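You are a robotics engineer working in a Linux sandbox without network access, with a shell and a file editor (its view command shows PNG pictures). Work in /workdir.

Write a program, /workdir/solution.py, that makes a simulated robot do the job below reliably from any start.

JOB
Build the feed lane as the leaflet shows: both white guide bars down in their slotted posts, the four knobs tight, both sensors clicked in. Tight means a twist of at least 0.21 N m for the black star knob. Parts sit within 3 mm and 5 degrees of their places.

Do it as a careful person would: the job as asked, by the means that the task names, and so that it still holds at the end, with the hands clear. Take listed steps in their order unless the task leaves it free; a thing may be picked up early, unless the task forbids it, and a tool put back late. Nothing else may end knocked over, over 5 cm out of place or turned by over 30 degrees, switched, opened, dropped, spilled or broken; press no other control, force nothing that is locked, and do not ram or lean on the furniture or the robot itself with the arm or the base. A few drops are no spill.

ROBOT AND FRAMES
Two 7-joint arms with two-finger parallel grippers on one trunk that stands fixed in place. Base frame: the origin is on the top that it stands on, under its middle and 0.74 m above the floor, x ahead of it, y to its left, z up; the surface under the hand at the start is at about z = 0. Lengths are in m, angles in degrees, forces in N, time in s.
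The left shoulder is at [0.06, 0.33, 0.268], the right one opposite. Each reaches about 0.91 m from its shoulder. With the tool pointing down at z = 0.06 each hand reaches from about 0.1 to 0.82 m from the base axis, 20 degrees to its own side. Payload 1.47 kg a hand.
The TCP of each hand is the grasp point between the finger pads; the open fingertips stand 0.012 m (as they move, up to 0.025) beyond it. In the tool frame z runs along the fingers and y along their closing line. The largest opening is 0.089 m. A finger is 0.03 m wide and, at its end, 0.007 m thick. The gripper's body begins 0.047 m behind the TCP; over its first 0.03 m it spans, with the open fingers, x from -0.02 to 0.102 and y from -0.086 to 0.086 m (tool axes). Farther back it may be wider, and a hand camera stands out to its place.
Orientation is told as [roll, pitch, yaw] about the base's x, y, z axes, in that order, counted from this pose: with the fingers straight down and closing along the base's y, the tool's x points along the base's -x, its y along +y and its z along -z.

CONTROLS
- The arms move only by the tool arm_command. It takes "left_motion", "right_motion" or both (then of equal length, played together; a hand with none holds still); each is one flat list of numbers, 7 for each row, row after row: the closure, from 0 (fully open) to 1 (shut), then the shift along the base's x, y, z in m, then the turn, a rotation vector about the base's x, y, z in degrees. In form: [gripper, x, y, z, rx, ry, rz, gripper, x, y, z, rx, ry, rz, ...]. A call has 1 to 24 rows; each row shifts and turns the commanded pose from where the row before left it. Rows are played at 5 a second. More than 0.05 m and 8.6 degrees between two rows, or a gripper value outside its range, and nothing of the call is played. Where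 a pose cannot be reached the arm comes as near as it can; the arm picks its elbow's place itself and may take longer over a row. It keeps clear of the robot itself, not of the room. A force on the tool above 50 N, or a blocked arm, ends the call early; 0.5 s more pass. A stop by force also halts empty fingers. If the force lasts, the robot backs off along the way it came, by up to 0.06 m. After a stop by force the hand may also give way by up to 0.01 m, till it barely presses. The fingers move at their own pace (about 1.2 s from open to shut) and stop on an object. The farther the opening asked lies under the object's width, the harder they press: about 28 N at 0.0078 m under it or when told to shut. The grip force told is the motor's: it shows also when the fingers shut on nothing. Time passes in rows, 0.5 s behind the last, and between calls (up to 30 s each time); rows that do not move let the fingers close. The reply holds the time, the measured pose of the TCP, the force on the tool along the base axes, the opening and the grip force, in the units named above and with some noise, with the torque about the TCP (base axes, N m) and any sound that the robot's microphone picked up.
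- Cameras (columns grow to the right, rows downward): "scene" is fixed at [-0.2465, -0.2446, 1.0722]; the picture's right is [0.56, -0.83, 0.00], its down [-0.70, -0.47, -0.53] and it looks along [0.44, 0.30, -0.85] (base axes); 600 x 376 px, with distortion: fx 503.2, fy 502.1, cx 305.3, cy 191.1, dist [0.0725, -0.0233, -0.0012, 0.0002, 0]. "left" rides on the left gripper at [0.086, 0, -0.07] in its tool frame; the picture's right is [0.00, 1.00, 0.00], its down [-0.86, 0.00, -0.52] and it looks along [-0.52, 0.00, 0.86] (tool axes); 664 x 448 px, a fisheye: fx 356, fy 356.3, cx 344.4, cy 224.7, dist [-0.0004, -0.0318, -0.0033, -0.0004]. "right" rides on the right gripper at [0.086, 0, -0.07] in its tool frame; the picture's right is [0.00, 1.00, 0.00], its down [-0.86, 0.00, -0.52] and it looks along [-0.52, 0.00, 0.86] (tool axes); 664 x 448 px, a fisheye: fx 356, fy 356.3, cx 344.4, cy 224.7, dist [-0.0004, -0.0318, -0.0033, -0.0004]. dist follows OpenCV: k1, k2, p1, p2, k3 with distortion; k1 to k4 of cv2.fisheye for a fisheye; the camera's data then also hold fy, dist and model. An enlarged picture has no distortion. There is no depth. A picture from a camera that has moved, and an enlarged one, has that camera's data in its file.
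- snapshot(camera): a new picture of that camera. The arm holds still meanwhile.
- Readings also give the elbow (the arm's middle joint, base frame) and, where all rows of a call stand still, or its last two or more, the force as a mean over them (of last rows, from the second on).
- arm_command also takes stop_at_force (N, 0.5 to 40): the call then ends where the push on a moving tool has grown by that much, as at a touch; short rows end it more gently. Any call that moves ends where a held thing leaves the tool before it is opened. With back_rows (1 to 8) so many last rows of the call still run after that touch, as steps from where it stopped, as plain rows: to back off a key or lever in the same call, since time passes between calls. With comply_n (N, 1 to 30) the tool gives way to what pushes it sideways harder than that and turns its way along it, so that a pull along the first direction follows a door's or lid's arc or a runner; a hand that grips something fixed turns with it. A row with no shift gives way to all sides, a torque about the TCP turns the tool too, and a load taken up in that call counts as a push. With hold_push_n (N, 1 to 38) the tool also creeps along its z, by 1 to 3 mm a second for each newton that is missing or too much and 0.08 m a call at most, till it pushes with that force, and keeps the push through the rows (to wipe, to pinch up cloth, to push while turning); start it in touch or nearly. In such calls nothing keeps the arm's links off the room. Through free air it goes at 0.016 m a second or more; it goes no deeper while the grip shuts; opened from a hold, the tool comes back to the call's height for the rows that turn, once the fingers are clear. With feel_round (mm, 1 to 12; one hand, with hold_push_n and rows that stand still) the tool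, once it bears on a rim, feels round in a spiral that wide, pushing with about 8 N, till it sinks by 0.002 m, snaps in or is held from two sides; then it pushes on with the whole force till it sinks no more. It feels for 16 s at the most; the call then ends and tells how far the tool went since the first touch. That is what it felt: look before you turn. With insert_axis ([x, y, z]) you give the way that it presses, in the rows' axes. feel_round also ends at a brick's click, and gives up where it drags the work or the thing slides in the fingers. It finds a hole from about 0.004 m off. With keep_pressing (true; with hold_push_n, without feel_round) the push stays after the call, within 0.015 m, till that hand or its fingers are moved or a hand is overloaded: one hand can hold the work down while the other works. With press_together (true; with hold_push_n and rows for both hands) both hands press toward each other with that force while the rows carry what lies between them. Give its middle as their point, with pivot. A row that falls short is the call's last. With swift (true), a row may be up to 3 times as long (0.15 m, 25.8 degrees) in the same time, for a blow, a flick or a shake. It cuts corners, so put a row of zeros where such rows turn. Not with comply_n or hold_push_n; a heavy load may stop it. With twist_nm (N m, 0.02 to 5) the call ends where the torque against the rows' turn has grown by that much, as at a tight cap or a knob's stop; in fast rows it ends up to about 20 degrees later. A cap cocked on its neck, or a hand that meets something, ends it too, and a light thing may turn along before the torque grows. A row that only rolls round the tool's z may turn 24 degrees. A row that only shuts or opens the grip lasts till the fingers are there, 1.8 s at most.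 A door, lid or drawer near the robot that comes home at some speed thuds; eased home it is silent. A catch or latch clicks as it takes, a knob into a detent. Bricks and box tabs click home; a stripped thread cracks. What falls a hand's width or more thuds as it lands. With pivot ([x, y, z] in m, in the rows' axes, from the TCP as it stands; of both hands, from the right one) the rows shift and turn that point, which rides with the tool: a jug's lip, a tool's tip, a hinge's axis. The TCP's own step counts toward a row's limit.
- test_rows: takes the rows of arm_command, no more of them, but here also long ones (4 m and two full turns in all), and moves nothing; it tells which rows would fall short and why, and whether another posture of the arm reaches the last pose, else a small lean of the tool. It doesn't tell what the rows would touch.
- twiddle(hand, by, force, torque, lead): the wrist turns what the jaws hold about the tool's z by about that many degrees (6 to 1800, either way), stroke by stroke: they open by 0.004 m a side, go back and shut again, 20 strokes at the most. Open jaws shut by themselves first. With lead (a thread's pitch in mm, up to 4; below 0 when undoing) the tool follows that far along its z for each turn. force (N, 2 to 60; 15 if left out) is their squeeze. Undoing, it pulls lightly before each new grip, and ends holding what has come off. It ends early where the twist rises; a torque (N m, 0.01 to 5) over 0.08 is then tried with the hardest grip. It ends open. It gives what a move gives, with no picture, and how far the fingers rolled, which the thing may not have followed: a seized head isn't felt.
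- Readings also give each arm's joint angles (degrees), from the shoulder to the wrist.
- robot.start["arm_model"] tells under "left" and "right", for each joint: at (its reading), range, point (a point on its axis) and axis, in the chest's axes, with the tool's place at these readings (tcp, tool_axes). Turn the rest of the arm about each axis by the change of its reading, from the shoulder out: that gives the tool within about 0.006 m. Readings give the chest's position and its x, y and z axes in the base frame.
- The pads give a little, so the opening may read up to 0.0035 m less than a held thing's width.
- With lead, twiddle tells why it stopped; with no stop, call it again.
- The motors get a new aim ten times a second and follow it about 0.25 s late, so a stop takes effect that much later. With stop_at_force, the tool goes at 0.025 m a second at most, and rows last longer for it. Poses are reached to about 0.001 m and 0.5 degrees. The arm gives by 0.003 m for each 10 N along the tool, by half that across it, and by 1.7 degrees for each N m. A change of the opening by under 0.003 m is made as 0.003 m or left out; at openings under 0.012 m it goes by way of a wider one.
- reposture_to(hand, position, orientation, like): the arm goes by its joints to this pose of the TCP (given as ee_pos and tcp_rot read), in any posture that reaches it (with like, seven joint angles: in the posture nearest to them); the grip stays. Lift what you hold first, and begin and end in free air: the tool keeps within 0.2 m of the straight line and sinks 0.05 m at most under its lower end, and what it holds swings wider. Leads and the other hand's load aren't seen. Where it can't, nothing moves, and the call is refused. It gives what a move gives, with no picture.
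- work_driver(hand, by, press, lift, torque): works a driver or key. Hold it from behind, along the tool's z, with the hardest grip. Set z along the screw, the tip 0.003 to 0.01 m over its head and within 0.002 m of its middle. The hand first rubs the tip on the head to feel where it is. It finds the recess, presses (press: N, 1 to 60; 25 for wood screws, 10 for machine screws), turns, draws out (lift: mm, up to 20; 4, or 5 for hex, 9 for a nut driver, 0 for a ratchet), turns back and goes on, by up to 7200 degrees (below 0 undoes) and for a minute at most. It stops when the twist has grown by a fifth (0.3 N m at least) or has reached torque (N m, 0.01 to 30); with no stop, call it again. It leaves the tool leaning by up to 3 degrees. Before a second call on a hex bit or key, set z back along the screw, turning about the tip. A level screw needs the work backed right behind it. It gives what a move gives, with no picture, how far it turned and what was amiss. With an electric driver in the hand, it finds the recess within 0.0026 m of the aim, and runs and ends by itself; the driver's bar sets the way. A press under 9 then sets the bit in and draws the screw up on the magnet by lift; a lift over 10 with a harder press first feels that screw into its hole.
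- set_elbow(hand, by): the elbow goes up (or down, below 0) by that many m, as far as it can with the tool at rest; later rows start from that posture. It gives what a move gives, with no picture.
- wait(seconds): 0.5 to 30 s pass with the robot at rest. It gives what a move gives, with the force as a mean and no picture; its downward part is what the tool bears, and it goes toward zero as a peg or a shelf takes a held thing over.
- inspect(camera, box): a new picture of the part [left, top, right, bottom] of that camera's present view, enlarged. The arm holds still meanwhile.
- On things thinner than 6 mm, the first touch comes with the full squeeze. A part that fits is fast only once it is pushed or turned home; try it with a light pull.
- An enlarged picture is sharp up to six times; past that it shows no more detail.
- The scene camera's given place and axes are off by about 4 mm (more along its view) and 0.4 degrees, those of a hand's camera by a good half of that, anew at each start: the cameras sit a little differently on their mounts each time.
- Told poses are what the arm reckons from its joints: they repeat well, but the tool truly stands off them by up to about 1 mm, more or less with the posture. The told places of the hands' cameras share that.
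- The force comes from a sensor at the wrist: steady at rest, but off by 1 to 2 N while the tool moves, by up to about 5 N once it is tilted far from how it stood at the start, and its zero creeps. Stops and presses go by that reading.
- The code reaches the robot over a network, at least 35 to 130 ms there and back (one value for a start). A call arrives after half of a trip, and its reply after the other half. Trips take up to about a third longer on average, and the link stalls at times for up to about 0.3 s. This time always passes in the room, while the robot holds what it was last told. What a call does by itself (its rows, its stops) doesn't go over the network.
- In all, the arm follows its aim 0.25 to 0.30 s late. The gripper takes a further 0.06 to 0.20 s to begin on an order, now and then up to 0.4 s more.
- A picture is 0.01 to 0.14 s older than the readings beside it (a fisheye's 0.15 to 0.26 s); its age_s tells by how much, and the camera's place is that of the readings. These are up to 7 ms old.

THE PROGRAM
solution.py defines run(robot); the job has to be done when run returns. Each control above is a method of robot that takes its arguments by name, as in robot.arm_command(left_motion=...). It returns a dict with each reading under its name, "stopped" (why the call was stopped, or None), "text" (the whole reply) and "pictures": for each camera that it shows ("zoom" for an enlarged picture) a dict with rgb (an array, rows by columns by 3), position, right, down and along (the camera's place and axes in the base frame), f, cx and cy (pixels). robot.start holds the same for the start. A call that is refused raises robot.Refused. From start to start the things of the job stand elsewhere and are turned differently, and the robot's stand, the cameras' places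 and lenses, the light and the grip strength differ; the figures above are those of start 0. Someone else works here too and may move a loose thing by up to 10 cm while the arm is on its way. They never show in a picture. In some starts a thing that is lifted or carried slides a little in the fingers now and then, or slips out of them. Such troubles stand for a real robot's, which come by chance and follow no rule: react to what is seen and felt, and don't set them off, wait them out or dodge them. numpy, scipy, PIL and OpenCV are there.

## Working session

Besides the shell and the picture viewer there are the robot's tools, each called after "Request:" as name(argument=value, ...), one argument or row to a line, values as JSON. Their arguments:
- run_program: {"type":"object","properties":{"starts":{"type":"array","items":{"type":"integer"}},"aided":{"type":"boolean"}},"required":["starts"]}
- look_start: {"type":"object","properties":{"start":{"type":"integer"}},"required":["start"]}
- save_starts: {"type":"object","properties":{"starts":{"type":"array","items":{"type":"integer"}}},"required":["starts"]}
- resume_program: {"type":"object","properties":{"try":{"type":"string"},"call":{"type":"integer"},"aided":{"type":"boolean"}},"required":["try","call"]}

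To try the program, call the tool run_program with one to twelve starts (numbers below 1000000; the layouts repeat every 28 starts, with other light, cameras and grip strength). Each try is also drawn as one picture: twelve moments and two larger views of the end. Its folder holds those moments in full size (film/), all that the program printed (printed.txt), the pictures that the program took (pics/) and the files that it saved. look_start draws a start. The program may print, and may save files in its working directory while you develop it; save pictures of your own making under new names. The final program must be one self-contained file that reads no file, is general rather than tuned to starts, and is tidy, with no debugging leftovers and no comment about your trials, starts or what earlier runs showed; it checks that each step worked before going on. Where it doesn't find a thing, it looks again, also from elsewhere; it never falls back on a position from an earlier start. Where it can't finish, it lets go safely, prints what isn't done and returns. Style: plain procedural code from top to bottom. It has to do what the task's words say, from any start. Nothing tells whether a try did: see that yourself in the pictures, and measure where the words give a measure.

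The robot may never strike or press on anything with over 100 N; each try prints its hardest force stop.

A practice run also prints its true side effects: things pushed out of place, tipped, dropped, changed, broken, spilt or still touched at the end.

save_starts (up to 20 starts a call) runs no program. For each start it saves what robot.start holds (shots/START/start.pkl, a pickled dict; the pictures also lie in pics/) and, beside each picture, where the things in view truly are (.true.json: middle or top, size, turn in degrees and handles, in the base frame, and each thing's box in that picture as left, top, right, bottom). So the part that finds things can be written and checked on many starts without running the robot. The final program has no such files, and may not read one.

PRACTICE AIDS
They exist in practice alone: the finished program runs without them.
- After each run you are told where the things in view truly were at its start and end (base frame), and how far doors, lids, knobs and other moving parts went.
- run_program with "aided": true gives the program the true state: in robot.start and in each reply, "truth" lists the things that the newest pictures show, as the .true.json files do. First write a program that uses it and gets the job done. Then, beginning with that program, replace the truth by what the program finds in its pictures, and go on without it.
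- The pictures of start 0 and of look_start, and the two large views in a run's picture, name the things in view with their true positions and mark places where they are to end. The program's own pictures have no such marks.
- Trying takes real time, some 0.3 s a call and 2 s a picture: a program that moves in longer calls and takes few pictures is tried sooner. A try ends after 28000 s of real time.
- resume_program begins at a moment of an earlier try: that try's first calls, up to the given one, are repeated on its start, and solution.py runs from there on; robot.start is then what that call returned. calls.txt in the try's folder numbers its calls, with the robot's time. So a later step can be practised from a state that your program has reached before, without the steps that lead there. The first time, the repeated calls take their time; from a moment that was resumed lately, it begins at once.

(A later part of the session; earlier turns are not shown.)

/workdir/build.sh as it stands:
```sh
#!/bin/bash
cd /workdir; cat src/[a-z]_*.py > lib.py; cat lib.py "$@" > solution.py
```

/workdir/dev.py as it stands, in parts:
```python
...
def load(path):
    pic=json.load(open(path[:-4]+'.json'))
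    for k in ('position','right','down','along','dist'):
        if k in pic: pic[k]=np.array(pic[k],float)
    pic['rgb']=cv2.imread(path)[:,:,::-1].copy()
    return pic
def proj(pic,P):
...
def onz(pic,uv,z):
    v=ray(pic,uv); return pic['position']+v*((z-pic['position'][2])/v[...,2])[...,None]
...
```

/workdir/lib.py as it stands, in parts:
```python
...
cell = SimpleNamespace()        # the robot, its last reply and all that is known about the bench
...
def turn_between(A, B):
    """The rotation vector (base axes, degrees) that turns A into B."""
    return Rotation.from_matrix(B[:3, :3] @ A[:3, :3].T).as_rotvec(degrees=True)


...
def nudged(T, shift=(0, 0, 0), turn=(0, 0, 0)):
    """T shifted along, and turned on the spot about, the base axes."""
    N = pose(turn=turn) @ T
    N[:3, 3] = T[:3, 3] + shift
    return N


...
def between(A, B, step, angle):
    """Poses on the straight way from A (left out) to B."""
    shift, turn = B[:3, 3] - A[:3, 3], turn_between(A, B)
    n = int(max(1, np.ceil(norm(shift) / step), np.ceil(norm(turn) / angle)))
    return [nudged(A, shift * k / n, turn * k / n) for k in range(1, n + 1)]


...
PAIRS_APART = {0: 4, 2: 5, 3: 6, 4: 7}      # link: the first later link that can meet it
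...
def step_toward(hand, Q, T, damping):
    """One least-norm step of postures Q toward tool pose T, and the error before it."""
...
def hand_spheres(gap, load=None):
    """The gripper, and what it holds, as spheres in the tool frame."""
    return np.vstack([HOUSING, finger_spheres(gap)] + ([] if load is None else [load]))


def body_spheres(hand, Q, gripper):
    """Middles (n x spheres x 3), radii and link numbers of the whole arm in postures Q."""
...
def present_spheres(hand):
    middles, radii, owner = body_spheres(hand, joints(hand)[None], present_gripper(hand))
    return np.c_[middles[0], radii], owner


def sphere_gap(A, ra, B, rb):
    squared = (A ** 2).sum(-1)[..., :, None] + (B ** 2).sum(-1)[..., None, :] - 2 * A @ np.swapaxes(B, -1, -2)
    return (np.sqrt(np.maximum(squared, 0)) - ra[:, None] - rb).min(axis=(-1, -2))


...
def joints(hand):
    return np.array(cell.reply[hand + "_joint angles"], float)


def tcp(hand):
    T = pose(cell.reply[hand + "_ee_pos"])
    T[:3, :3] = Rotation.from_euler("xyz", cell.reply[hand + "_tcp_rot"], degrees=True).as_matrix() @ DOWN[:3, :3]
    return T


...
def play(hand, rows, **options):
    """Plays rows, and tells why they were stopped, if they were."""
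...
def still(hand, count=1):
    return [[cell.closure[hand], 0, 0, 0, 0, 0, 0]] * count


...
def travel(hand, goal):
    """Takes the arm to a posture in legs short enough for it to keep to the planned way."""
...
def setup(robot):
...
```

```bash
cd /workdir; cat > offl.py <<'EOF'
import pickle, types, numpy as np, importlib
import lib
from lib import *
class Ref(Exception): pass
def fake(s):
    st=pickle.load(open(f'/workdir/shots/{s}/start.pkl','rb')); r=types.SimpleNamespace(start=st,Refused=Ref); lib.setup(r); return r
np.set_printoptions(precision=3,suppress=True,linewidth=180)
EOF
cat > t_self.py <<'EOF'
from offl import *
import re
fake(4)
log=pickle.load(open('runs/009_start4/selflog.pkl','rb'))
g=hand_spheres(0.045); res=[]
for ql,qr,T0,d,turn,text in log:
    m=re.search(r'\(row (\d+): ([^;]*);',text)
    first=int(m.group(1)) if m else 25; why=m.group(2) if m else 'ok'
    cell.reply=dict(cell.reply); cell.reply['right_joint angles']=qr
    Q=ql[None].copy(); qs=[]
    for k in range(1,min(first,24)+1):
        T=nudged(T0,d*k/24,turn*k/24)
        for Tm in between(nudged(T0,d*(k-1)/24,turn*(k-1)/24),T,0.006,3):
            for _ in range(2): Q=Q+step_toward('left',Q,Tm,0.004)[0]
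        qs.append(Q[0])
    qs=np.array(qs); mid,rad,own=body_spheres('left',qs,g)
    vals={}
    for l,la in PAIRS_APART.items():
        for k in range(la,8): vals[f'{l}-{k}']=sphere_gap(mid[:,own==l],rad[own==l],mid[:,own==k],rad[own==k])
    vals['mast']=sphere_gap(mid[:,own>0],rad[own>0],cell.mast[:,:3],cell.mast[:,3])
    o=present_spheres('right')[0]; vals['other']=sphere_gap(mid[:,own>0],rad[own>0],o[:,:3],o[:,3])
    k=min(vals,key=lambda k:vals[k][-1])
    okmin={k:v[:-1].min() if len(v)>1 else 1 for k,v in vals.items()}
    res.append((why,k,vals[k][-2] if len(qs)>1 else 9,vals[k][-1],okmin))
import collections
print(collections.Counter(r[0] for r in res))
by=collections.defaultdict(list)
for why,k,a,b,_ in res:
    if 'meet' in why: by[k].append((round(a*1000),round(b*1000)))
for k,v in by.items(): print(k,sorted(v,key=lambda x:x[1]))
print({k:round(1000*min(r[4][k] for r in res)) for k in res[0][4]})
EOF
python3 t_self.py
cat > e7.py <<'EOF'
def run(robot):
    setup(robot); cell.wall_x, cell.wall_y = 0.74, -0.9
    h='left'
    travel(h,np.array([30,-20,0,120,0,80,0.]))
    T0=tcp(h); c=np.zeros(6)
    def go(d,n=1):
        nonlocal c
        play(h,[[0,*(np.array(d)/n)]]*n+still(h)); c=c+d
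        print(np.round(c[:3]*1000,1),np.round(c[5],2),'->',np.round((tcp(h)[:3,3]-T0[:3,3])*1000,1),np.round(turn_between(T0,tcp(h)),2),joints(h))
    for s in (1,)*8+(-1,)*8: go(np.array([0.0003,0,0,0,0,0.12])*s)
    for s in (1,-1,1,-1): go(np.array([0,0.01,0,0,0,0])*s,3)
    for s in (1,-1,1,-1): go(np.array([0,0,0.01,0,0,0])*s,3)
    for s in range(2): go(np.zeros(6),5)
EOF
./build.sh e7.py
```

```text
Counter({"the arm would meet the robot's body": 163, 'the arm would meet the other arm': 38, 'ok': 17, 'joint 2, 4 at its end (1 is at the shoulder)': 5, 'joint 5, 6 at its end (1 is at the shoulder)': 1, 'joint 4, 7 at its end (1 is at the shoulder)': 1})
0-7 [(10, -1), (20, -1), (15, 1), (15, 3), (18, 4), (21, 5), (21, 7), (17, 7), (21, 7), (18, 7), (23, 8), (25, 10), (26, 11), (30, 11), (24, 12), (26, 12), (29, 12), (28, 12), (25, 12), (23, 13), (30, 13), (18, 14), (28, 15), (27, 15), (29, 15), (24, 15), (31, 16), (30, 16), (25, 16), (23, 16), (29, 16), (29, 17), (31, 17), (29, 17), (30, 18), (25, 18), (23, 18), (30, 19), (27, 19), (37, 20), (30, 20), (35, 20), (26, 20), (39, 21), (32, 21), (30, 21), (32, 21), (31, 22), (34, 22), (36, 22), (35, 22), (32, 22), (38, 23), (40, 23), (31, 23), (38, 24), (35, 24), (34, 24), (37, 25), (42, 25), (33, 25), (29, 26), (38, 29), (41, 29), (46, 38)]
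mast [(-46, -61), (-53, -55), (-33, -55), (-17, -42), (-34, -38), (-43, -38), (-15, -37), (-44, -34), (-17, -33), (-5, -32), (-43, -32), (-24, -32), (-18, -31), (-47, -31), (-30, -29), (-13, -29), (-12, -27), (-9, -24), (-7, -24), (-4, -23), (3, -20), (-30, -20), (-6, -20), (-30, -19), (-1, -19), (-1, -18), (1, -18), (-1, -16), (0, -16), (-14, -15), (-2, -14), (-1, -13), (7, -13), (-33, -13), (7, -12), (-3, -10), (13, -4), (9, -4), (-1, -4), (1, -3), (-24, -3), (9, -2), (3, -1), (12, 0), (23, 1), (22, 2), (-13, 3), (48, 33)]
other [(11, -18), (15, -16), (7, -12), (21, -11), (24, -3), (26, -1), (30, -1), (24, -1), (32, 2), (31, 2), (22, 2), (28, 3), (17, 3), (23, 5), (36, 6), (37, 9), (26, 10), (38, 11), (46, 12), (37, 13), (44, 14), (40, 14), (33, 14), (38, 14), (45, 17), (51, 17), (34, 17), (44, 18), (47, 18), (39, 19), (46, 19), (52, 21), (52, 24), (53, 27), (54, 29), (66, 38), (155, 127)]
2-7 [(-5, -13), (-3, -13), (12, -9), (11, -9), (2, -7), (7, -3), (14, -2), (14, -1), (7, -1), (9, 0), (11, 3), (15, 6), (20, 7), (14, 8), (17, 10), (22, 14), (30, 15), (30, 20)]
0-6 [(25, 8), (34, 15), (29, 16), (24, 17), (31, 21), (31, 22)]
2-5 [(-26, -47), (-24, -30), (15, -11), (0, -8), (12, -5), (16, -4), (9, 5), (17, 17)]
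0-5 [(-72, -80), (-65, -77), (-68, -60), (8, -17), (10, -13), (9, -9), (21, -6), (23, -3), (15, -2), (20, 0), (17, 0), (9, 0), (17, 1), (23, 5), (28, 6), (8, 7), (16, 17)]
2-6 [(7, 0), (17, 17)]
{'0-4': 34, '0-5': -72, '0-6': -17, '0-7': 10, '2-5': -55, '2-6': -20, '2-7': -36, '3-6': 143, '3-7': 113, '4-7': 62, 'mast': -60, 'other': 7}
```

Request:
run_program(
  starts=[4],
)

```text
start 4: the program ran to its end; ended at 34 s after 27 calls; force stops 0; side effects: none; picture: runs/010_start4/film.png
truly, at the start (base frame, m): green slide strip middle [0.41, -0.189, 0.008], turned -90.0 degrees; white guide bar middle [0.438, 0.009, 0.05], turned -2.0 degrees; blue bridge middle [0.141, -0.014, 0.006], turned -25.0 degrees; green slide strip middle [0.452, -0.18, 0.008], turned -89.0 degrees; white guide bar middle [0.252, -0.48, 0.05], turned 2.0 degrees; blue bridge middle [0.373, -0.614, 0.006], turned -43.0 degrees; slotted post middle [0.137, 0.217, 0.052], turned -90.0 degrees; slotted post middle [0.511, 0.215, 0.052], turned -36.0 degrees; slotted post middle [0.082, -0.559, 0.052], turned -174.0 degrees; slotted post middle [0.245, -0.624, 0.052], turned -140.0 degrees; red stop block middle [0.537, 0.151, 0.028], turned 111.0 degrees; orange sensor middle [0.564, -0.687, 0.013], turned -27.0 degrees; orange sensor middle [0.56, -0.544, 0.013], turned -47.0 degrees; black star knob middle [0.376, 0.071, 0.012], turned 115.0 degrees; black star knob middle [0.379, 0.202, 0.012], turned -121.0 degrees; black star knob middle [0.223, -0.706, 0.012], turned 2.0 degrees
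truly, at the end (base frame, m): green slide strip middle [0.41, -0.189, 0.008], turned -90.0 degrees; white guide bar middle [0.438, 0.009, 0.05], turned -2.0 degrees; blue bridge middle [0.141, -0.014, 0.006], turned -25.0 degrees; green slide strip middle [0.452, -0.18, 0.008], turned -89.0 degrees; white guide bar middle [0.252, -0.48, 0.05], turned 2.0 degrees; blue bridge middle [0.373, -0.614, 0.006], turned -43.0 degrees; slotted post middle [0.137, 0.217, 0.052], turned -90.0 degrees; slotted post middle [0.511, 0.215, 0.052], turned -36.0 degrees; slotted post middle [0.082, -0.559, 0.052], turned -174.0 degrees; slotted post middle [0.245, -0.624, 0.052], turned -140.0 degrees; red stop block middle [0.537, 0.151, 0.028], turned 111.0 degrees; orange sensor middle [0.564, -0.687, 0.013], turned -27.0 degrees; orange sensor middle [0.56, -0.544, 0.013], turned -47.0 degrees; black star knob middle [0.376, 0.071, 0.012], turned 115.0 degrees; black star knob middle [0.379, 0.202, 0.012], turned -121.0 degrees; black star knob middle [0.223, -0.706, 0.012], turned 2.0 degrees
e+01
  1.000e-01]
[1.8 0.  0. ] 0.72 -> [1.6 0.  0.2] [ 0.  -0.   0.9] [ 29.6 -19.7   0.2 119.7   0.2  80.1   0.6]
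[2.1 0.  0. ] 0.84 -> [ 2.7 -0.2  0.1] [-0.05 -0.09  0.9 ] [ 2.960e+01 -1.940e+01  1.000e-01  1.195e+02  1.000e-01  8.010e+01
  5.000e-01]
[2.4 0.  0. ] 0.96 -> [ 2.6 -0.2  0. ] [ 0.  -0.   0.9] [ 2.960e+01 -1.940e+01  1.000e-01  1.195e+02  1.000e-01  8.010e+01
  5.000e-01]
[2.1 0.  0. ] 0.84 -> [ 2.6 -0.2  0. ] [ 0.  -0.   0.9] [ 2.960e+01 -1.940e+01  1.000e-01  1.195e+02  1.000e-01  8.010e+01
  5.000e-01]
[1.8 0.  0. ] 0.72 -> [ 2.6 -0.2  0. ] [ 0.  -0.   0.9] [ 2.960e+01 -1.940e+01  1.000e-01  1.195e+02  1.000e-01  8.010e+01
  5.000e-01]
[1.5 0.  0. ] 0.6 -> [ 1.4  0.1 -0.2] [ 0.  -0.   0.9] [ 29.6 -19.7   0.2 119.8   0.2  80.1   0.6]
[1.2 0.  0. ] 0.48 -> [ 1.4  0.1 -0.1] [ 0.  -0.   0.9] [ 29.6 -19.7   0.2 119.8   0.2  80.1   0.6]
[0.9 0.  0. ] 0.36 -> [ 1.4  0.1 -0.2] [-0.  -0.   0.4] [ 2.970e+01 -1.970e+01  1.000e-01  1.198e+02  1.000e-01  8.010e+01
  1.000e-01]
[0.6 0.  0. ] 0.24 -> [ 1.4  0.1 -0.2] [-0.  -0.   0.4] [ 2.970e+01 -1.970e+01  1.000e-01  1.198e+02  1.000e-01  8.010e+01
  1.000e-01]
[0.3 0.  0. ] 0.12 -> [-0.1  0.2 -0.3] [-0.  -0.   0.4] [ 29.7 -19.9   0.2 120.    0.2  80.1   0.2]
[0. 0. 0.] 0.0 -> [ 0.   0.2 -0.3] [-0.  -0.   0.4] [ 29.7 -19.9   0.2 120.    0.2  80.1   0.2]
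[ 0. 10.  0.] 0.0 -> [ 0.3 10.   0.3] [-0.05 -0.09  0.4 ] [ 2.930e+01 -2.080e+01 -5.000e-01  1.206e+02 -1.000e-01  8.030e+01
 -9.000e-01]
[0. 0. 0.] 0.0 -> [ 0.4 -0.5 -0.2] [-0.  -0.   0.4] [ 29.6 -19.8   0.3 119.9   0.2  80.1   0.2]
[ 0. 10.  0.] 0.0 -> [ 0.6 10.   0.1] [-0.  -0.   0.4] [ 2.910e+01 -2.080e+01 -5.000e-01  1.206e+02 -1.000e-01  8.030e+01
 -1.000e+00]
[0. 0. 0.] 0.0 -> [ 0.3  0.2 -0.1] [-0.  -0.   0.4] [ 2.95e+01 -1.99e+01  3.00e-01  1.20e+02  2.00e-01  8.01e+01  1.00e-01]
[ 0.  0. 10.] 0.0 -> [ 0.   0.3 10. ] [-0.  -0.   0.4] [ 2.950e+01 -1.980e+01  4.000e-01  1.182e+02  2.000e-01  8.180e+01
  1.000e-01]
[0. 0. 0.] 0.0 -> [0.4 0.  0.3] [-0.  -0.   0.4] [ 2.940e+01 -1.980e+01  4.000e-01  1.198e+02  2.000e-01  8.020e+01
  1.000e-01]
[ 0.  0. 10.] 0.0 -> [ 0.2  0.1 10. ] [-0.  -0.   0.4] [ 2.940e+01 -1.980e+01  5.000e-01  1.181e+02  2.000e-01  8.180e+01
  1.000e-01]
[0. 0. 0.] 0.0 -> [0.9 0.  0. ] [-0.  -0.   0.4] [ 29.3 -19.8   0.5 119.8   0.3  80.2   0. ]
[0. 0. 0.] 0.0 -> [0.9 0.  0.2] [-0.  -0.   0.4] [ 29.3 -19.8   0.5 119.8   0.3  80.2   0. ]
[0. 0. 0.] 0.0 -> [0.9 0.  0.2] [-0.  -0.   0.4] [ 29.3 -19.8   0.5 119.8   0.3  80.2   0. ]
```

```bash
cd /workdir; cat > e8.py <<'EOF'
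import pickle
def run(robot):
    np.set_printoptions(precision=2,suppress=True,linewidth=200)
    setup(robot); cell.wall_x, cell.wall_y = 0.74, -0.9
    h='left'; rng=np.random.default_rng(0)
    travel(h,np.array([30,-10,10,120,0,70,0.]))
    T0=tcp(h); c=np.zeros(6); log=[]
    def go(rows):
        nonlocal c
        play(h,[[0,*r] for r in rows]); c=c+np.sum(rows,axis=0)
        e=np.r_[(tcp(h)[:3,3]-T0[:3,3]-c[:3])*1000,turn_between(T0,tcp(h))-c[3:]]; log.append((c.copy(),rows,tcp(h),joints(h))); return e
    z=np.zeros(6)
    for name,last in (('none',None),('z1.2',0.0012),('z2.4',0.0024),('z4',0.004),('z10',0.01),('z30',0.03),('slow6',-1)):
        E=[]
        for k in range(10):
            tgt=np.r_[rng.normal(size=2)*0.002,0,0,0,rng.normal()*0.5]
            up=np.array([0,0,(last if last and last>0 else 0.006 if last else 0),0,0,0])
            rows=[tgt+up-c,z,z]+([] if last is None else [-up] if last>0 else [-up/6]*6)+[z]
            E.append(go(rows))
        E=np.array(E); print(name,'mean',E.mean(0),'std',E.std(0))
    pickle.dump((T0,log),open('deadlog.pkl','wb'))
EOF
./build.sh e8.py; head -14 runs/010_start4/printed.txt | cut -c1-60
```

```text
[0.3 0.  0. ] 0.12 -> [0.  0.  0.2] [-0.05 -0.09  0.4 ] [ 29
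[0.6 0.  0. ] 0.24 -> [0.  0.  0.2] [-0.  -0.   0.4] [ 29.8 
[0.9 0.  0. ] 0.36 -> [1.7 0.  0.3] [-0.05 -0.09  0.4 ] [ 2.
  1.000e-01]
[1.2 0.  0. ] 0.48 -> [1.6 0.  0.3] [-0.  -0.   0.4] [ 2.970
  1.000e-01]
[1.5 0.  0. ] 0.6 -> [1.6 0.  0.3] [-0.  -0.   0.4] [ 2.970e
  1.000e-01]
[1.8 0.  0. ] 0.72 -> [1.6 0.  0.2] [ 0.  -0.   0.9] [ 29.6 
[2.1 0.  0. ] 0.84 -> [ 2.7 -0.2  0.1] [-0.05 -0.09  0.9 ] [
  5.000e-01]
[2.4 0.  0. ] 0.96 -> [ 2.6 -0.2  0. ] [ 0.  -0.   0.9] [ 2.
  5.000e-01]
[2.1 0.  0. ] 0.84 -> [ 2.6 -0.2  0. ] [ 0.  -0.   0.9] [ 2.
```

Request:
run_program(
  starts=[4],
)

```text
start 4: the program ran to its end; ended at 122 s after 71 calls; force stops 0; side effects: none; picture: runs/011_start4/film.png
truly, at the start (base frame, m): green slide strip middle [0.41, -0.189, 0.008], turned -90.0 degrees; white guide bar middle [0.438, 0.009, 0.05], turned -2.0 degrees; blue bridge middle [0.141, -0.014, 0.006], turned -25.0 degrees; green slide strip middle [0.452, -0.18, 0.008], turned -89.0 degrees; white guide bar middle [0.252, -0.48, 0.05], turned 2.0 degrees; blue bridge middle [0.373, -0.614, 0.006], turned -43.0 degrees; slotted post middle [0.137, 0.217, 0.052], turned -90.0 degrees; slotted post middle [0.511, 0.215, 0.052], turned -36.0 degrees; slotted post middle [0.082, -0.559, 0.052], turned -174.0 degrees; slotted post middle [0.245, -0.624, 0.052], turned -140.0 degrees; red stop block middle [0.537, 0.151, 0.028], turned 111.0 degrees; orange sensor middle [0.564, -0.687, 0.013], turned -27.0 degrees; orange sensor middle [0.56, -0.544, 0.013], turned -47.0 degrees; black star knob middle [0.376, 0.071, 0.012], turned 115.0 degrees; black star knob middle [0.379, 0.202, 0.012], turned -121.0 degrees; black star knob middle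 [0.223, -0.706, 0.012], turned 2.0 degrees
truly, at the end (base frame, m): green slide strip middle [0.41, -0.189, 0.008], turned -90.0 degrees; white guide bar middle [0.438, 0.009, 0.05], turned -2.0 degrees; blue bridge middle [0.141, -0.014, 0.006], turned -25.0 degrees; green slide strip middle [0.452, -0.18, 0.008], turned -89.0 degrees; white guide bar middle [0.252, -0.48, 0.05], turned 2.0 degrees; blue bridge middle [0.373, -0.614, 0.006], turned -43.0 degrees; slotted post middle [0.137, 0.217, 0.052], turned -90.0 degrees; slotted post middle [0.511, 0.215, 0.052], turned -36.0 degrees; slotted post middle [0.082, -0.559, 0.052], turned -174.0 degrees; slotted post middle [0.245, -0.624, 0.052], turned -140.0 degrees; red stop block middle [0.537, 0.151, 0.028], turned 111.0 degrees; orange sensor middle [0.564, -0.687, 0.013], turned -27.0 degrees; orange sensor middle [0.56, -0.544, 0.013], turned -47.0 degrees; black star knob middle [0.376, 0.071, 0.012], turned 115.0 degrees; black star knob middle [0.379, 0.202, 0.012], turned -121.0 degrees; black star knob middle [0.223, -0.706, 0.012], turned 2.0 degrees
none mean [ 0.32 -0.23 -0.31  0.06 -0.05  0.02] std [0.25 0.29 0.28 0.03 0.03 0.16]
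z1.2 mean [ 0.36 -0.34 -0.25  0.06 -0.08 -0.02] std [0.23 0.3  0.28 0.03 0.03 0.12]
z2.4 mean [ 0.12 -0.07 -0.07 -0.29 -0.35 -0.06] std [0.24 0.27 0.28 0.03 0.04 0.13]
z4 mean [ 0.07 -0.44 -0.13 -0.2  -0.25 -0.03] std [0.27 0.18 0.23 0.03 0.03 0.11]
z10 mean [ 0.39 -0.26 -0.19 -0.15 -0.18  0.07] std [0.35 0.23 0.22 0.04 0.05 0.1 ]
z30 mean [ 0.28 -0.14 -0.23 -0.24 -0.18 -0.07] std [0.27 0.29 0.28 0.07 0.08 0.15]
slow6 mean [ 0.26 -0.42 -0.24 -0.14 -0.01  0.1 ] std [0.27 0.26 0.33 0.   0.   0.16]
```

```bash
cd /workdir
cat > t_col.py <<'EOF'
from dev import *
import collections
C=collections.defaultdict(list)
for s in range(14):
  for c in ('left','right'):
    pic=load(f'shots/{s}/pics/000_{c}.png'); tr=json.load(open(f'shots/{s}/pics/000_{c}.true.json'))['things']
    im=cv2.GaussianBlur(pic['rgb'].astype(np.float32),(0,0),0.7); L=np.log(im+4)
    F=np.stack([L[...,0]-L[...,2],L[...,1]-(L[...,0]+L[...,2])/2,L.mean(-1)],-1)
    U,V=np.meshgrid(np.arange(664.),np.arange(448.)); P=onz(pic,np.stack([U,V],-1),0)
    ys=[t['centre'][1] for t in tr if 'bar' in t['name']]
    m=(P[...,0]>0)&(P[...,0]<0.65)&(V<270)&(np.abs(P[...,1]-(np.mean(ys) if ys else 0))<0.55)&(F[...,0]>0.25)&(F[...,0]<1.0)&(np.abs(F[...,1])<0.12)&(F[...,2]>2.8)&(F[...,2]<5)
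    if m.sum()<500: continue
    ref=np.median(F[m],axis=0); print(s,c,ref.round(2),np.percentile(F[m][:,0],[10,90]).round(2),'white',np.median(F[440:446,250:420].reshape(-1,3),axis=0).round(2),'finger',np.median(F[330:360,170:195].reshape(-1,3),axis=0).round(2))
    for t in tr:
        n=t['name'].split()[-1]; p=np.array(t['centre']); p[2]=t['foot_top_z'][1]
        a=np.radians(t['yaw']); off={'post':0.012,'knob':0.009,'bridge':0.015}.get(n,0)
        p[:2]+=off*np.array([-np.sin(a),np.cos(a)]) if n=='post' else off*np.array([np.cos(a),np.sin(a)])
        u,v=proj(pic,p)
        if 40<u<620 and 5<v<270 and n!='sensor': C[n].append(F[int(round(v)),int(round(u))]-ref)
np.set_printoptions(precision=2,suppress=True,linewidth=200)
for n,v in C.items(): print(n,len(v)); print(np.percentile(v,[0,10,25,50,75,90,100],axis=0).T)
EOF
python3 t_col.py
```

```text
0 left [0.38 0.01 4.73] [0.36 0.41] white [ 0.17 -0.    4.99] finger [ 0.08 -0.01  3.59]
0 right [0.52 0.   4.48] [0.41 0.56] white [ 0.28 -0.01  5.13] finger [0.23 0.   3.93]
1 left [0.45 0.02 4.39] [0.38 0.49] white [0.23 0.01 4.85] finger [0.18 0.01 3.68]
1 right [0.47 0.02 4.22] [0.43 0.5 ] white [0.24 0.01 4.7 ] finger [0.19 0.02 3.44]
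2 left [ 0.4  -0.01  4.24] [0.35 0.44] white [ 0.15 -0.02  4.74] finger [ 0.11 -0.01  3.43]
2 right [ 0.42 -0.01  4.13] [0.39 0.47] white [ 0.2  -0.02  4.59] finger [ 0.13 -0.01  3.25]
3 left [0.38 0.01 4.14] [0.32 0.42] white [0.13 0.02 5.05] finger [0.11 0.01 3.4 ]
3 right [0.49 0.01 4.  ] [0.43 0.54] white [0.21 0.01 4.64] finger [0.19 0.01 3.3 ]
4 left [0.4  0.01 4.13] [0.36 0.43] white [0.16 0.   4.71] finger [0.12 0.01 3.5 ]
4 right [ 0.43 -0.01  4.12] [0.38 0.48] white [ 0.21 -0.02  4.6 ] finger [ 0.14 -0.01  3.35]
5 left [0.42 0.01 4.11] [0.33 0.47] white [0.15 0.02 5.03] finger [0.12 0.   3.44]
5 right [0.48 0.01 3.92] [0.38 0.55] white [ 0.23 -0.01  4.7 ] finger [0.18 0.01 3.32]
6 left [0.48 0.02 4.25] [0.36 0.51] white [0.25 0.01 4.7 ] finger [0.21 0.01 3.48]
6 right [0.49 0.05 3.91] [0.4  0.55] white [0.24 0.04 4.59] finger [0.23 0.05 3.17]
7 left [ 0.28 -0.02  4.1 ] [0.26 0.31] white [ 0.04 -0.03  4.63] finger [ 0.01 -0.03  3.43]
7 right [ 0.28 -0.01  3.96] [0.26 0.31] white [ 0.05 -0.01  4.45] finger [-0.03 -0.    3.17]
8 left [ 0.43 -0.01  4.41] [0.34 0.47] white [0.17 0.01 5.4 ] finger [ 0.17 -0.02  3.73]
8 right [0.34 0.   4.19] [0.31 0.38] white [ 0.11 -0.    4.77] finger [0.02 0.   3.45]
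9 left [ 0.4  -0.    4.37] [0.34 0.44] white [0.13 0.02 5.31] finger [ 0.15 -0.    3.66]
9 right [ 0.44 -0.01  4.35] [0.39 0.49] white [ 0.21 -0.01  5.03] finger [ 0.19 -0.01  3.77]
10 left [ 0.3  -0.    4.23] [0.27 0.33] white [0.04 0.01 4.81] finger [0.04 0.   3.47]
10 right [ 0.4  -0.01  4.05] [0.35 0.45] white [ 0.17 -0.02  4.68] finger [ 0.11 -0.02  3.39]
11 left [0.33 0.   4.23] [0.3  0.37] white [0.07 0.02 5.09] finger [0.05 0.   3.52]
11 right [ 0.39 -0.01  4.42] [0.34 0.43] white [ 0.16 -0.02  5.15] finger [ 0.09 -0.01  3.89]
12 left [ 0.35 -0.03  4.21] [0.31 0.39] white [ 0.08 -0.01  5.28] finger [ 0.06 -0.03  3.62]
12 right [ 0.44 -0.    4.18] [0.36 0.48] white [ 0.19 -0.02  4.88] finger [ 0.13 -0.01  3.53]
13 left [ 0.48 -0.01  4.13] [0.34 0.52] white [0.21 0.   4.89] finger [ 0.22 -0.02  3.38]
13 right [ 0.41 -0.01  4.02] [0.36 0.46] white [ 0.18 -0.02  4.65] finger [ 0.12 -0.01  3.31]
post 26
[[-0.48 -0.41 -0.36 -0.31 -0.27 -0.26 -0.18]
 [-0.02 -0.02 -0.01 -0.01 -0.    0.    0.01]
 [ 0.3   0.44  0.51  0.68  1.14  1.27  1.31]]
knob 27
[[-0.38 -0.36 -0.35 -0.32 -0.27 -0.18 -0.09]
 [-0.05 -0.02 -0.02 -0.01  0.    0.01  0.04]
 [-1.17 -0.81 -0.64 -0.46 -0.24  0.03  0.96]]
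strip 41
[[-0.67 -0.64 -0.62 -0.59 -0.55 -0.51 -0.5 ]
 [ 0.45  0.5   0.57  0.6   0.65  0.69  0.72]
 [-0.12 -0.04  0.01  0.09  0.21  0.31  0.4 ]]
bar 29
[[-0.46 -0.37 -0.33 -0.32 -0.3  -0.29 -0.27]
 [ 0.01  0.01  0.01  0.02  0.02  0.03  0.03]
 [ 0.85  1.06  1.1   1.14  1.2   1.25  1.33]]
bridge 20
[[-1.76 -1.69 -1.68 -1.57 -1.14 -0.35 -0.29]
 [-0.02 -0.    0.03  0.06  0.07  0.08  0.09]
 [-0.44 -0.4  -0.18  0.2   0.54  1.01  1.18]]
block 6
[[ 0.81  0.84  0.92  1.08  1.13  1.15  1.15]
 [-0.6  -0.6  -0.59 -0.58 -0.54 -0.51 -0.49]
 [-0.11 -0.05  0.01  0.1   0.19  0.26  0.31]]
```

```bash
cd /workdir; ls; cat build.sh; cat src/a_geom.py
```

```text
armfit.py
build.sh
dev.py
e1.py
e2.py
e3.py
e4.py
e5.py
e6.py
e7.py
e8.py
explib.py
iktest.py
kin0.py
lib.py
mont.py
offl.py
pics
runs
shots
solution.py
src
start0
t_col.py
t_self.py
truths.py
#!/bin/bash
cd /workdir; cat src/[a-z]_*.py > lib.py; cat lib.py "$@" > solution.py
"""Builds the feed lane: finds the plate and the parts with the hand cameras, then fits
strips, stop block, posts, guide bars, bridges, knobs and sensors in the leaflet's order."""
import time
from types import SimpleNamespace

import cv2
import numpy as np
from scipy import ndimage
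from scipy.spatial.transform import Rotation

HANDS = ("left", "right")
cell = SimpleNamespace()        # the robot, its last reply and all that is known about the bench
inv, norm = np.linalg.inv, np.linalg.norm


# ------------------------------------------------------------------ poses (4 x 4 matrices)

def pose(shift=(0, 0, 0), turn=(0, 0, 0)):
    """A pose from a shift (m) and a rotation vector (degrees)."""
    T = np.eye(4)
    T[:3, :3] = Rotation.from_rotvec(turn, degrees=True).as_matrix()
    T[:3, 3] = shift
    return T


def flat(x=0.0, y=0.0, z=0.0, yaw=0.0):
    return pose((x, y, z), (0, 0, yaw))


def carry(T, points):
    return np.asarray(points) @ T[:3, :3].T + T[:3, 3]


def turn_between(A, B):
    """The rotation vector (base axes, degrees) that turns A into B."""
    return Rotation.from_matrix(B[:3, :3] @ A[:3, :3].T).as_rotvec(degrees=True)


def apart(A, B):
    return norm(B[:3, 3] - A[:3, 3]), norm(turn_between(A, B))


def nudged(T, shift=(0, 0, 0), turn=(0, 0, 0)):
    """T shifted along, and turned on the spot about, the base axes."""
    N = pose(turn=turn) @ T
    N[:3, 3] = T[:3, 3] + shift
    return N


def raised(T, height):
    return nudged(T, (0, 0, height))


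def between(A, B, step, angle):
    """Poses on the straight way from A (left out) to B."""
    shift, turn = B[:3, 3] - A[:3, 3], turn_between(A, B)
    n = int(max(1, np.ceil(norm(shift) / step), np.ceil(norm(turn) / angle)))
    return [nudged(A, shift * k / n, turn * k / n) for k in range(1, n + 1)]


def unit(v):
    return v / np.maximum(norm(v, axis=-1, keepdims=True), 1e-12)


DOWN = pose(turn=(0, 180, 0))   # the tool at orientation [0, 0, 0]
```

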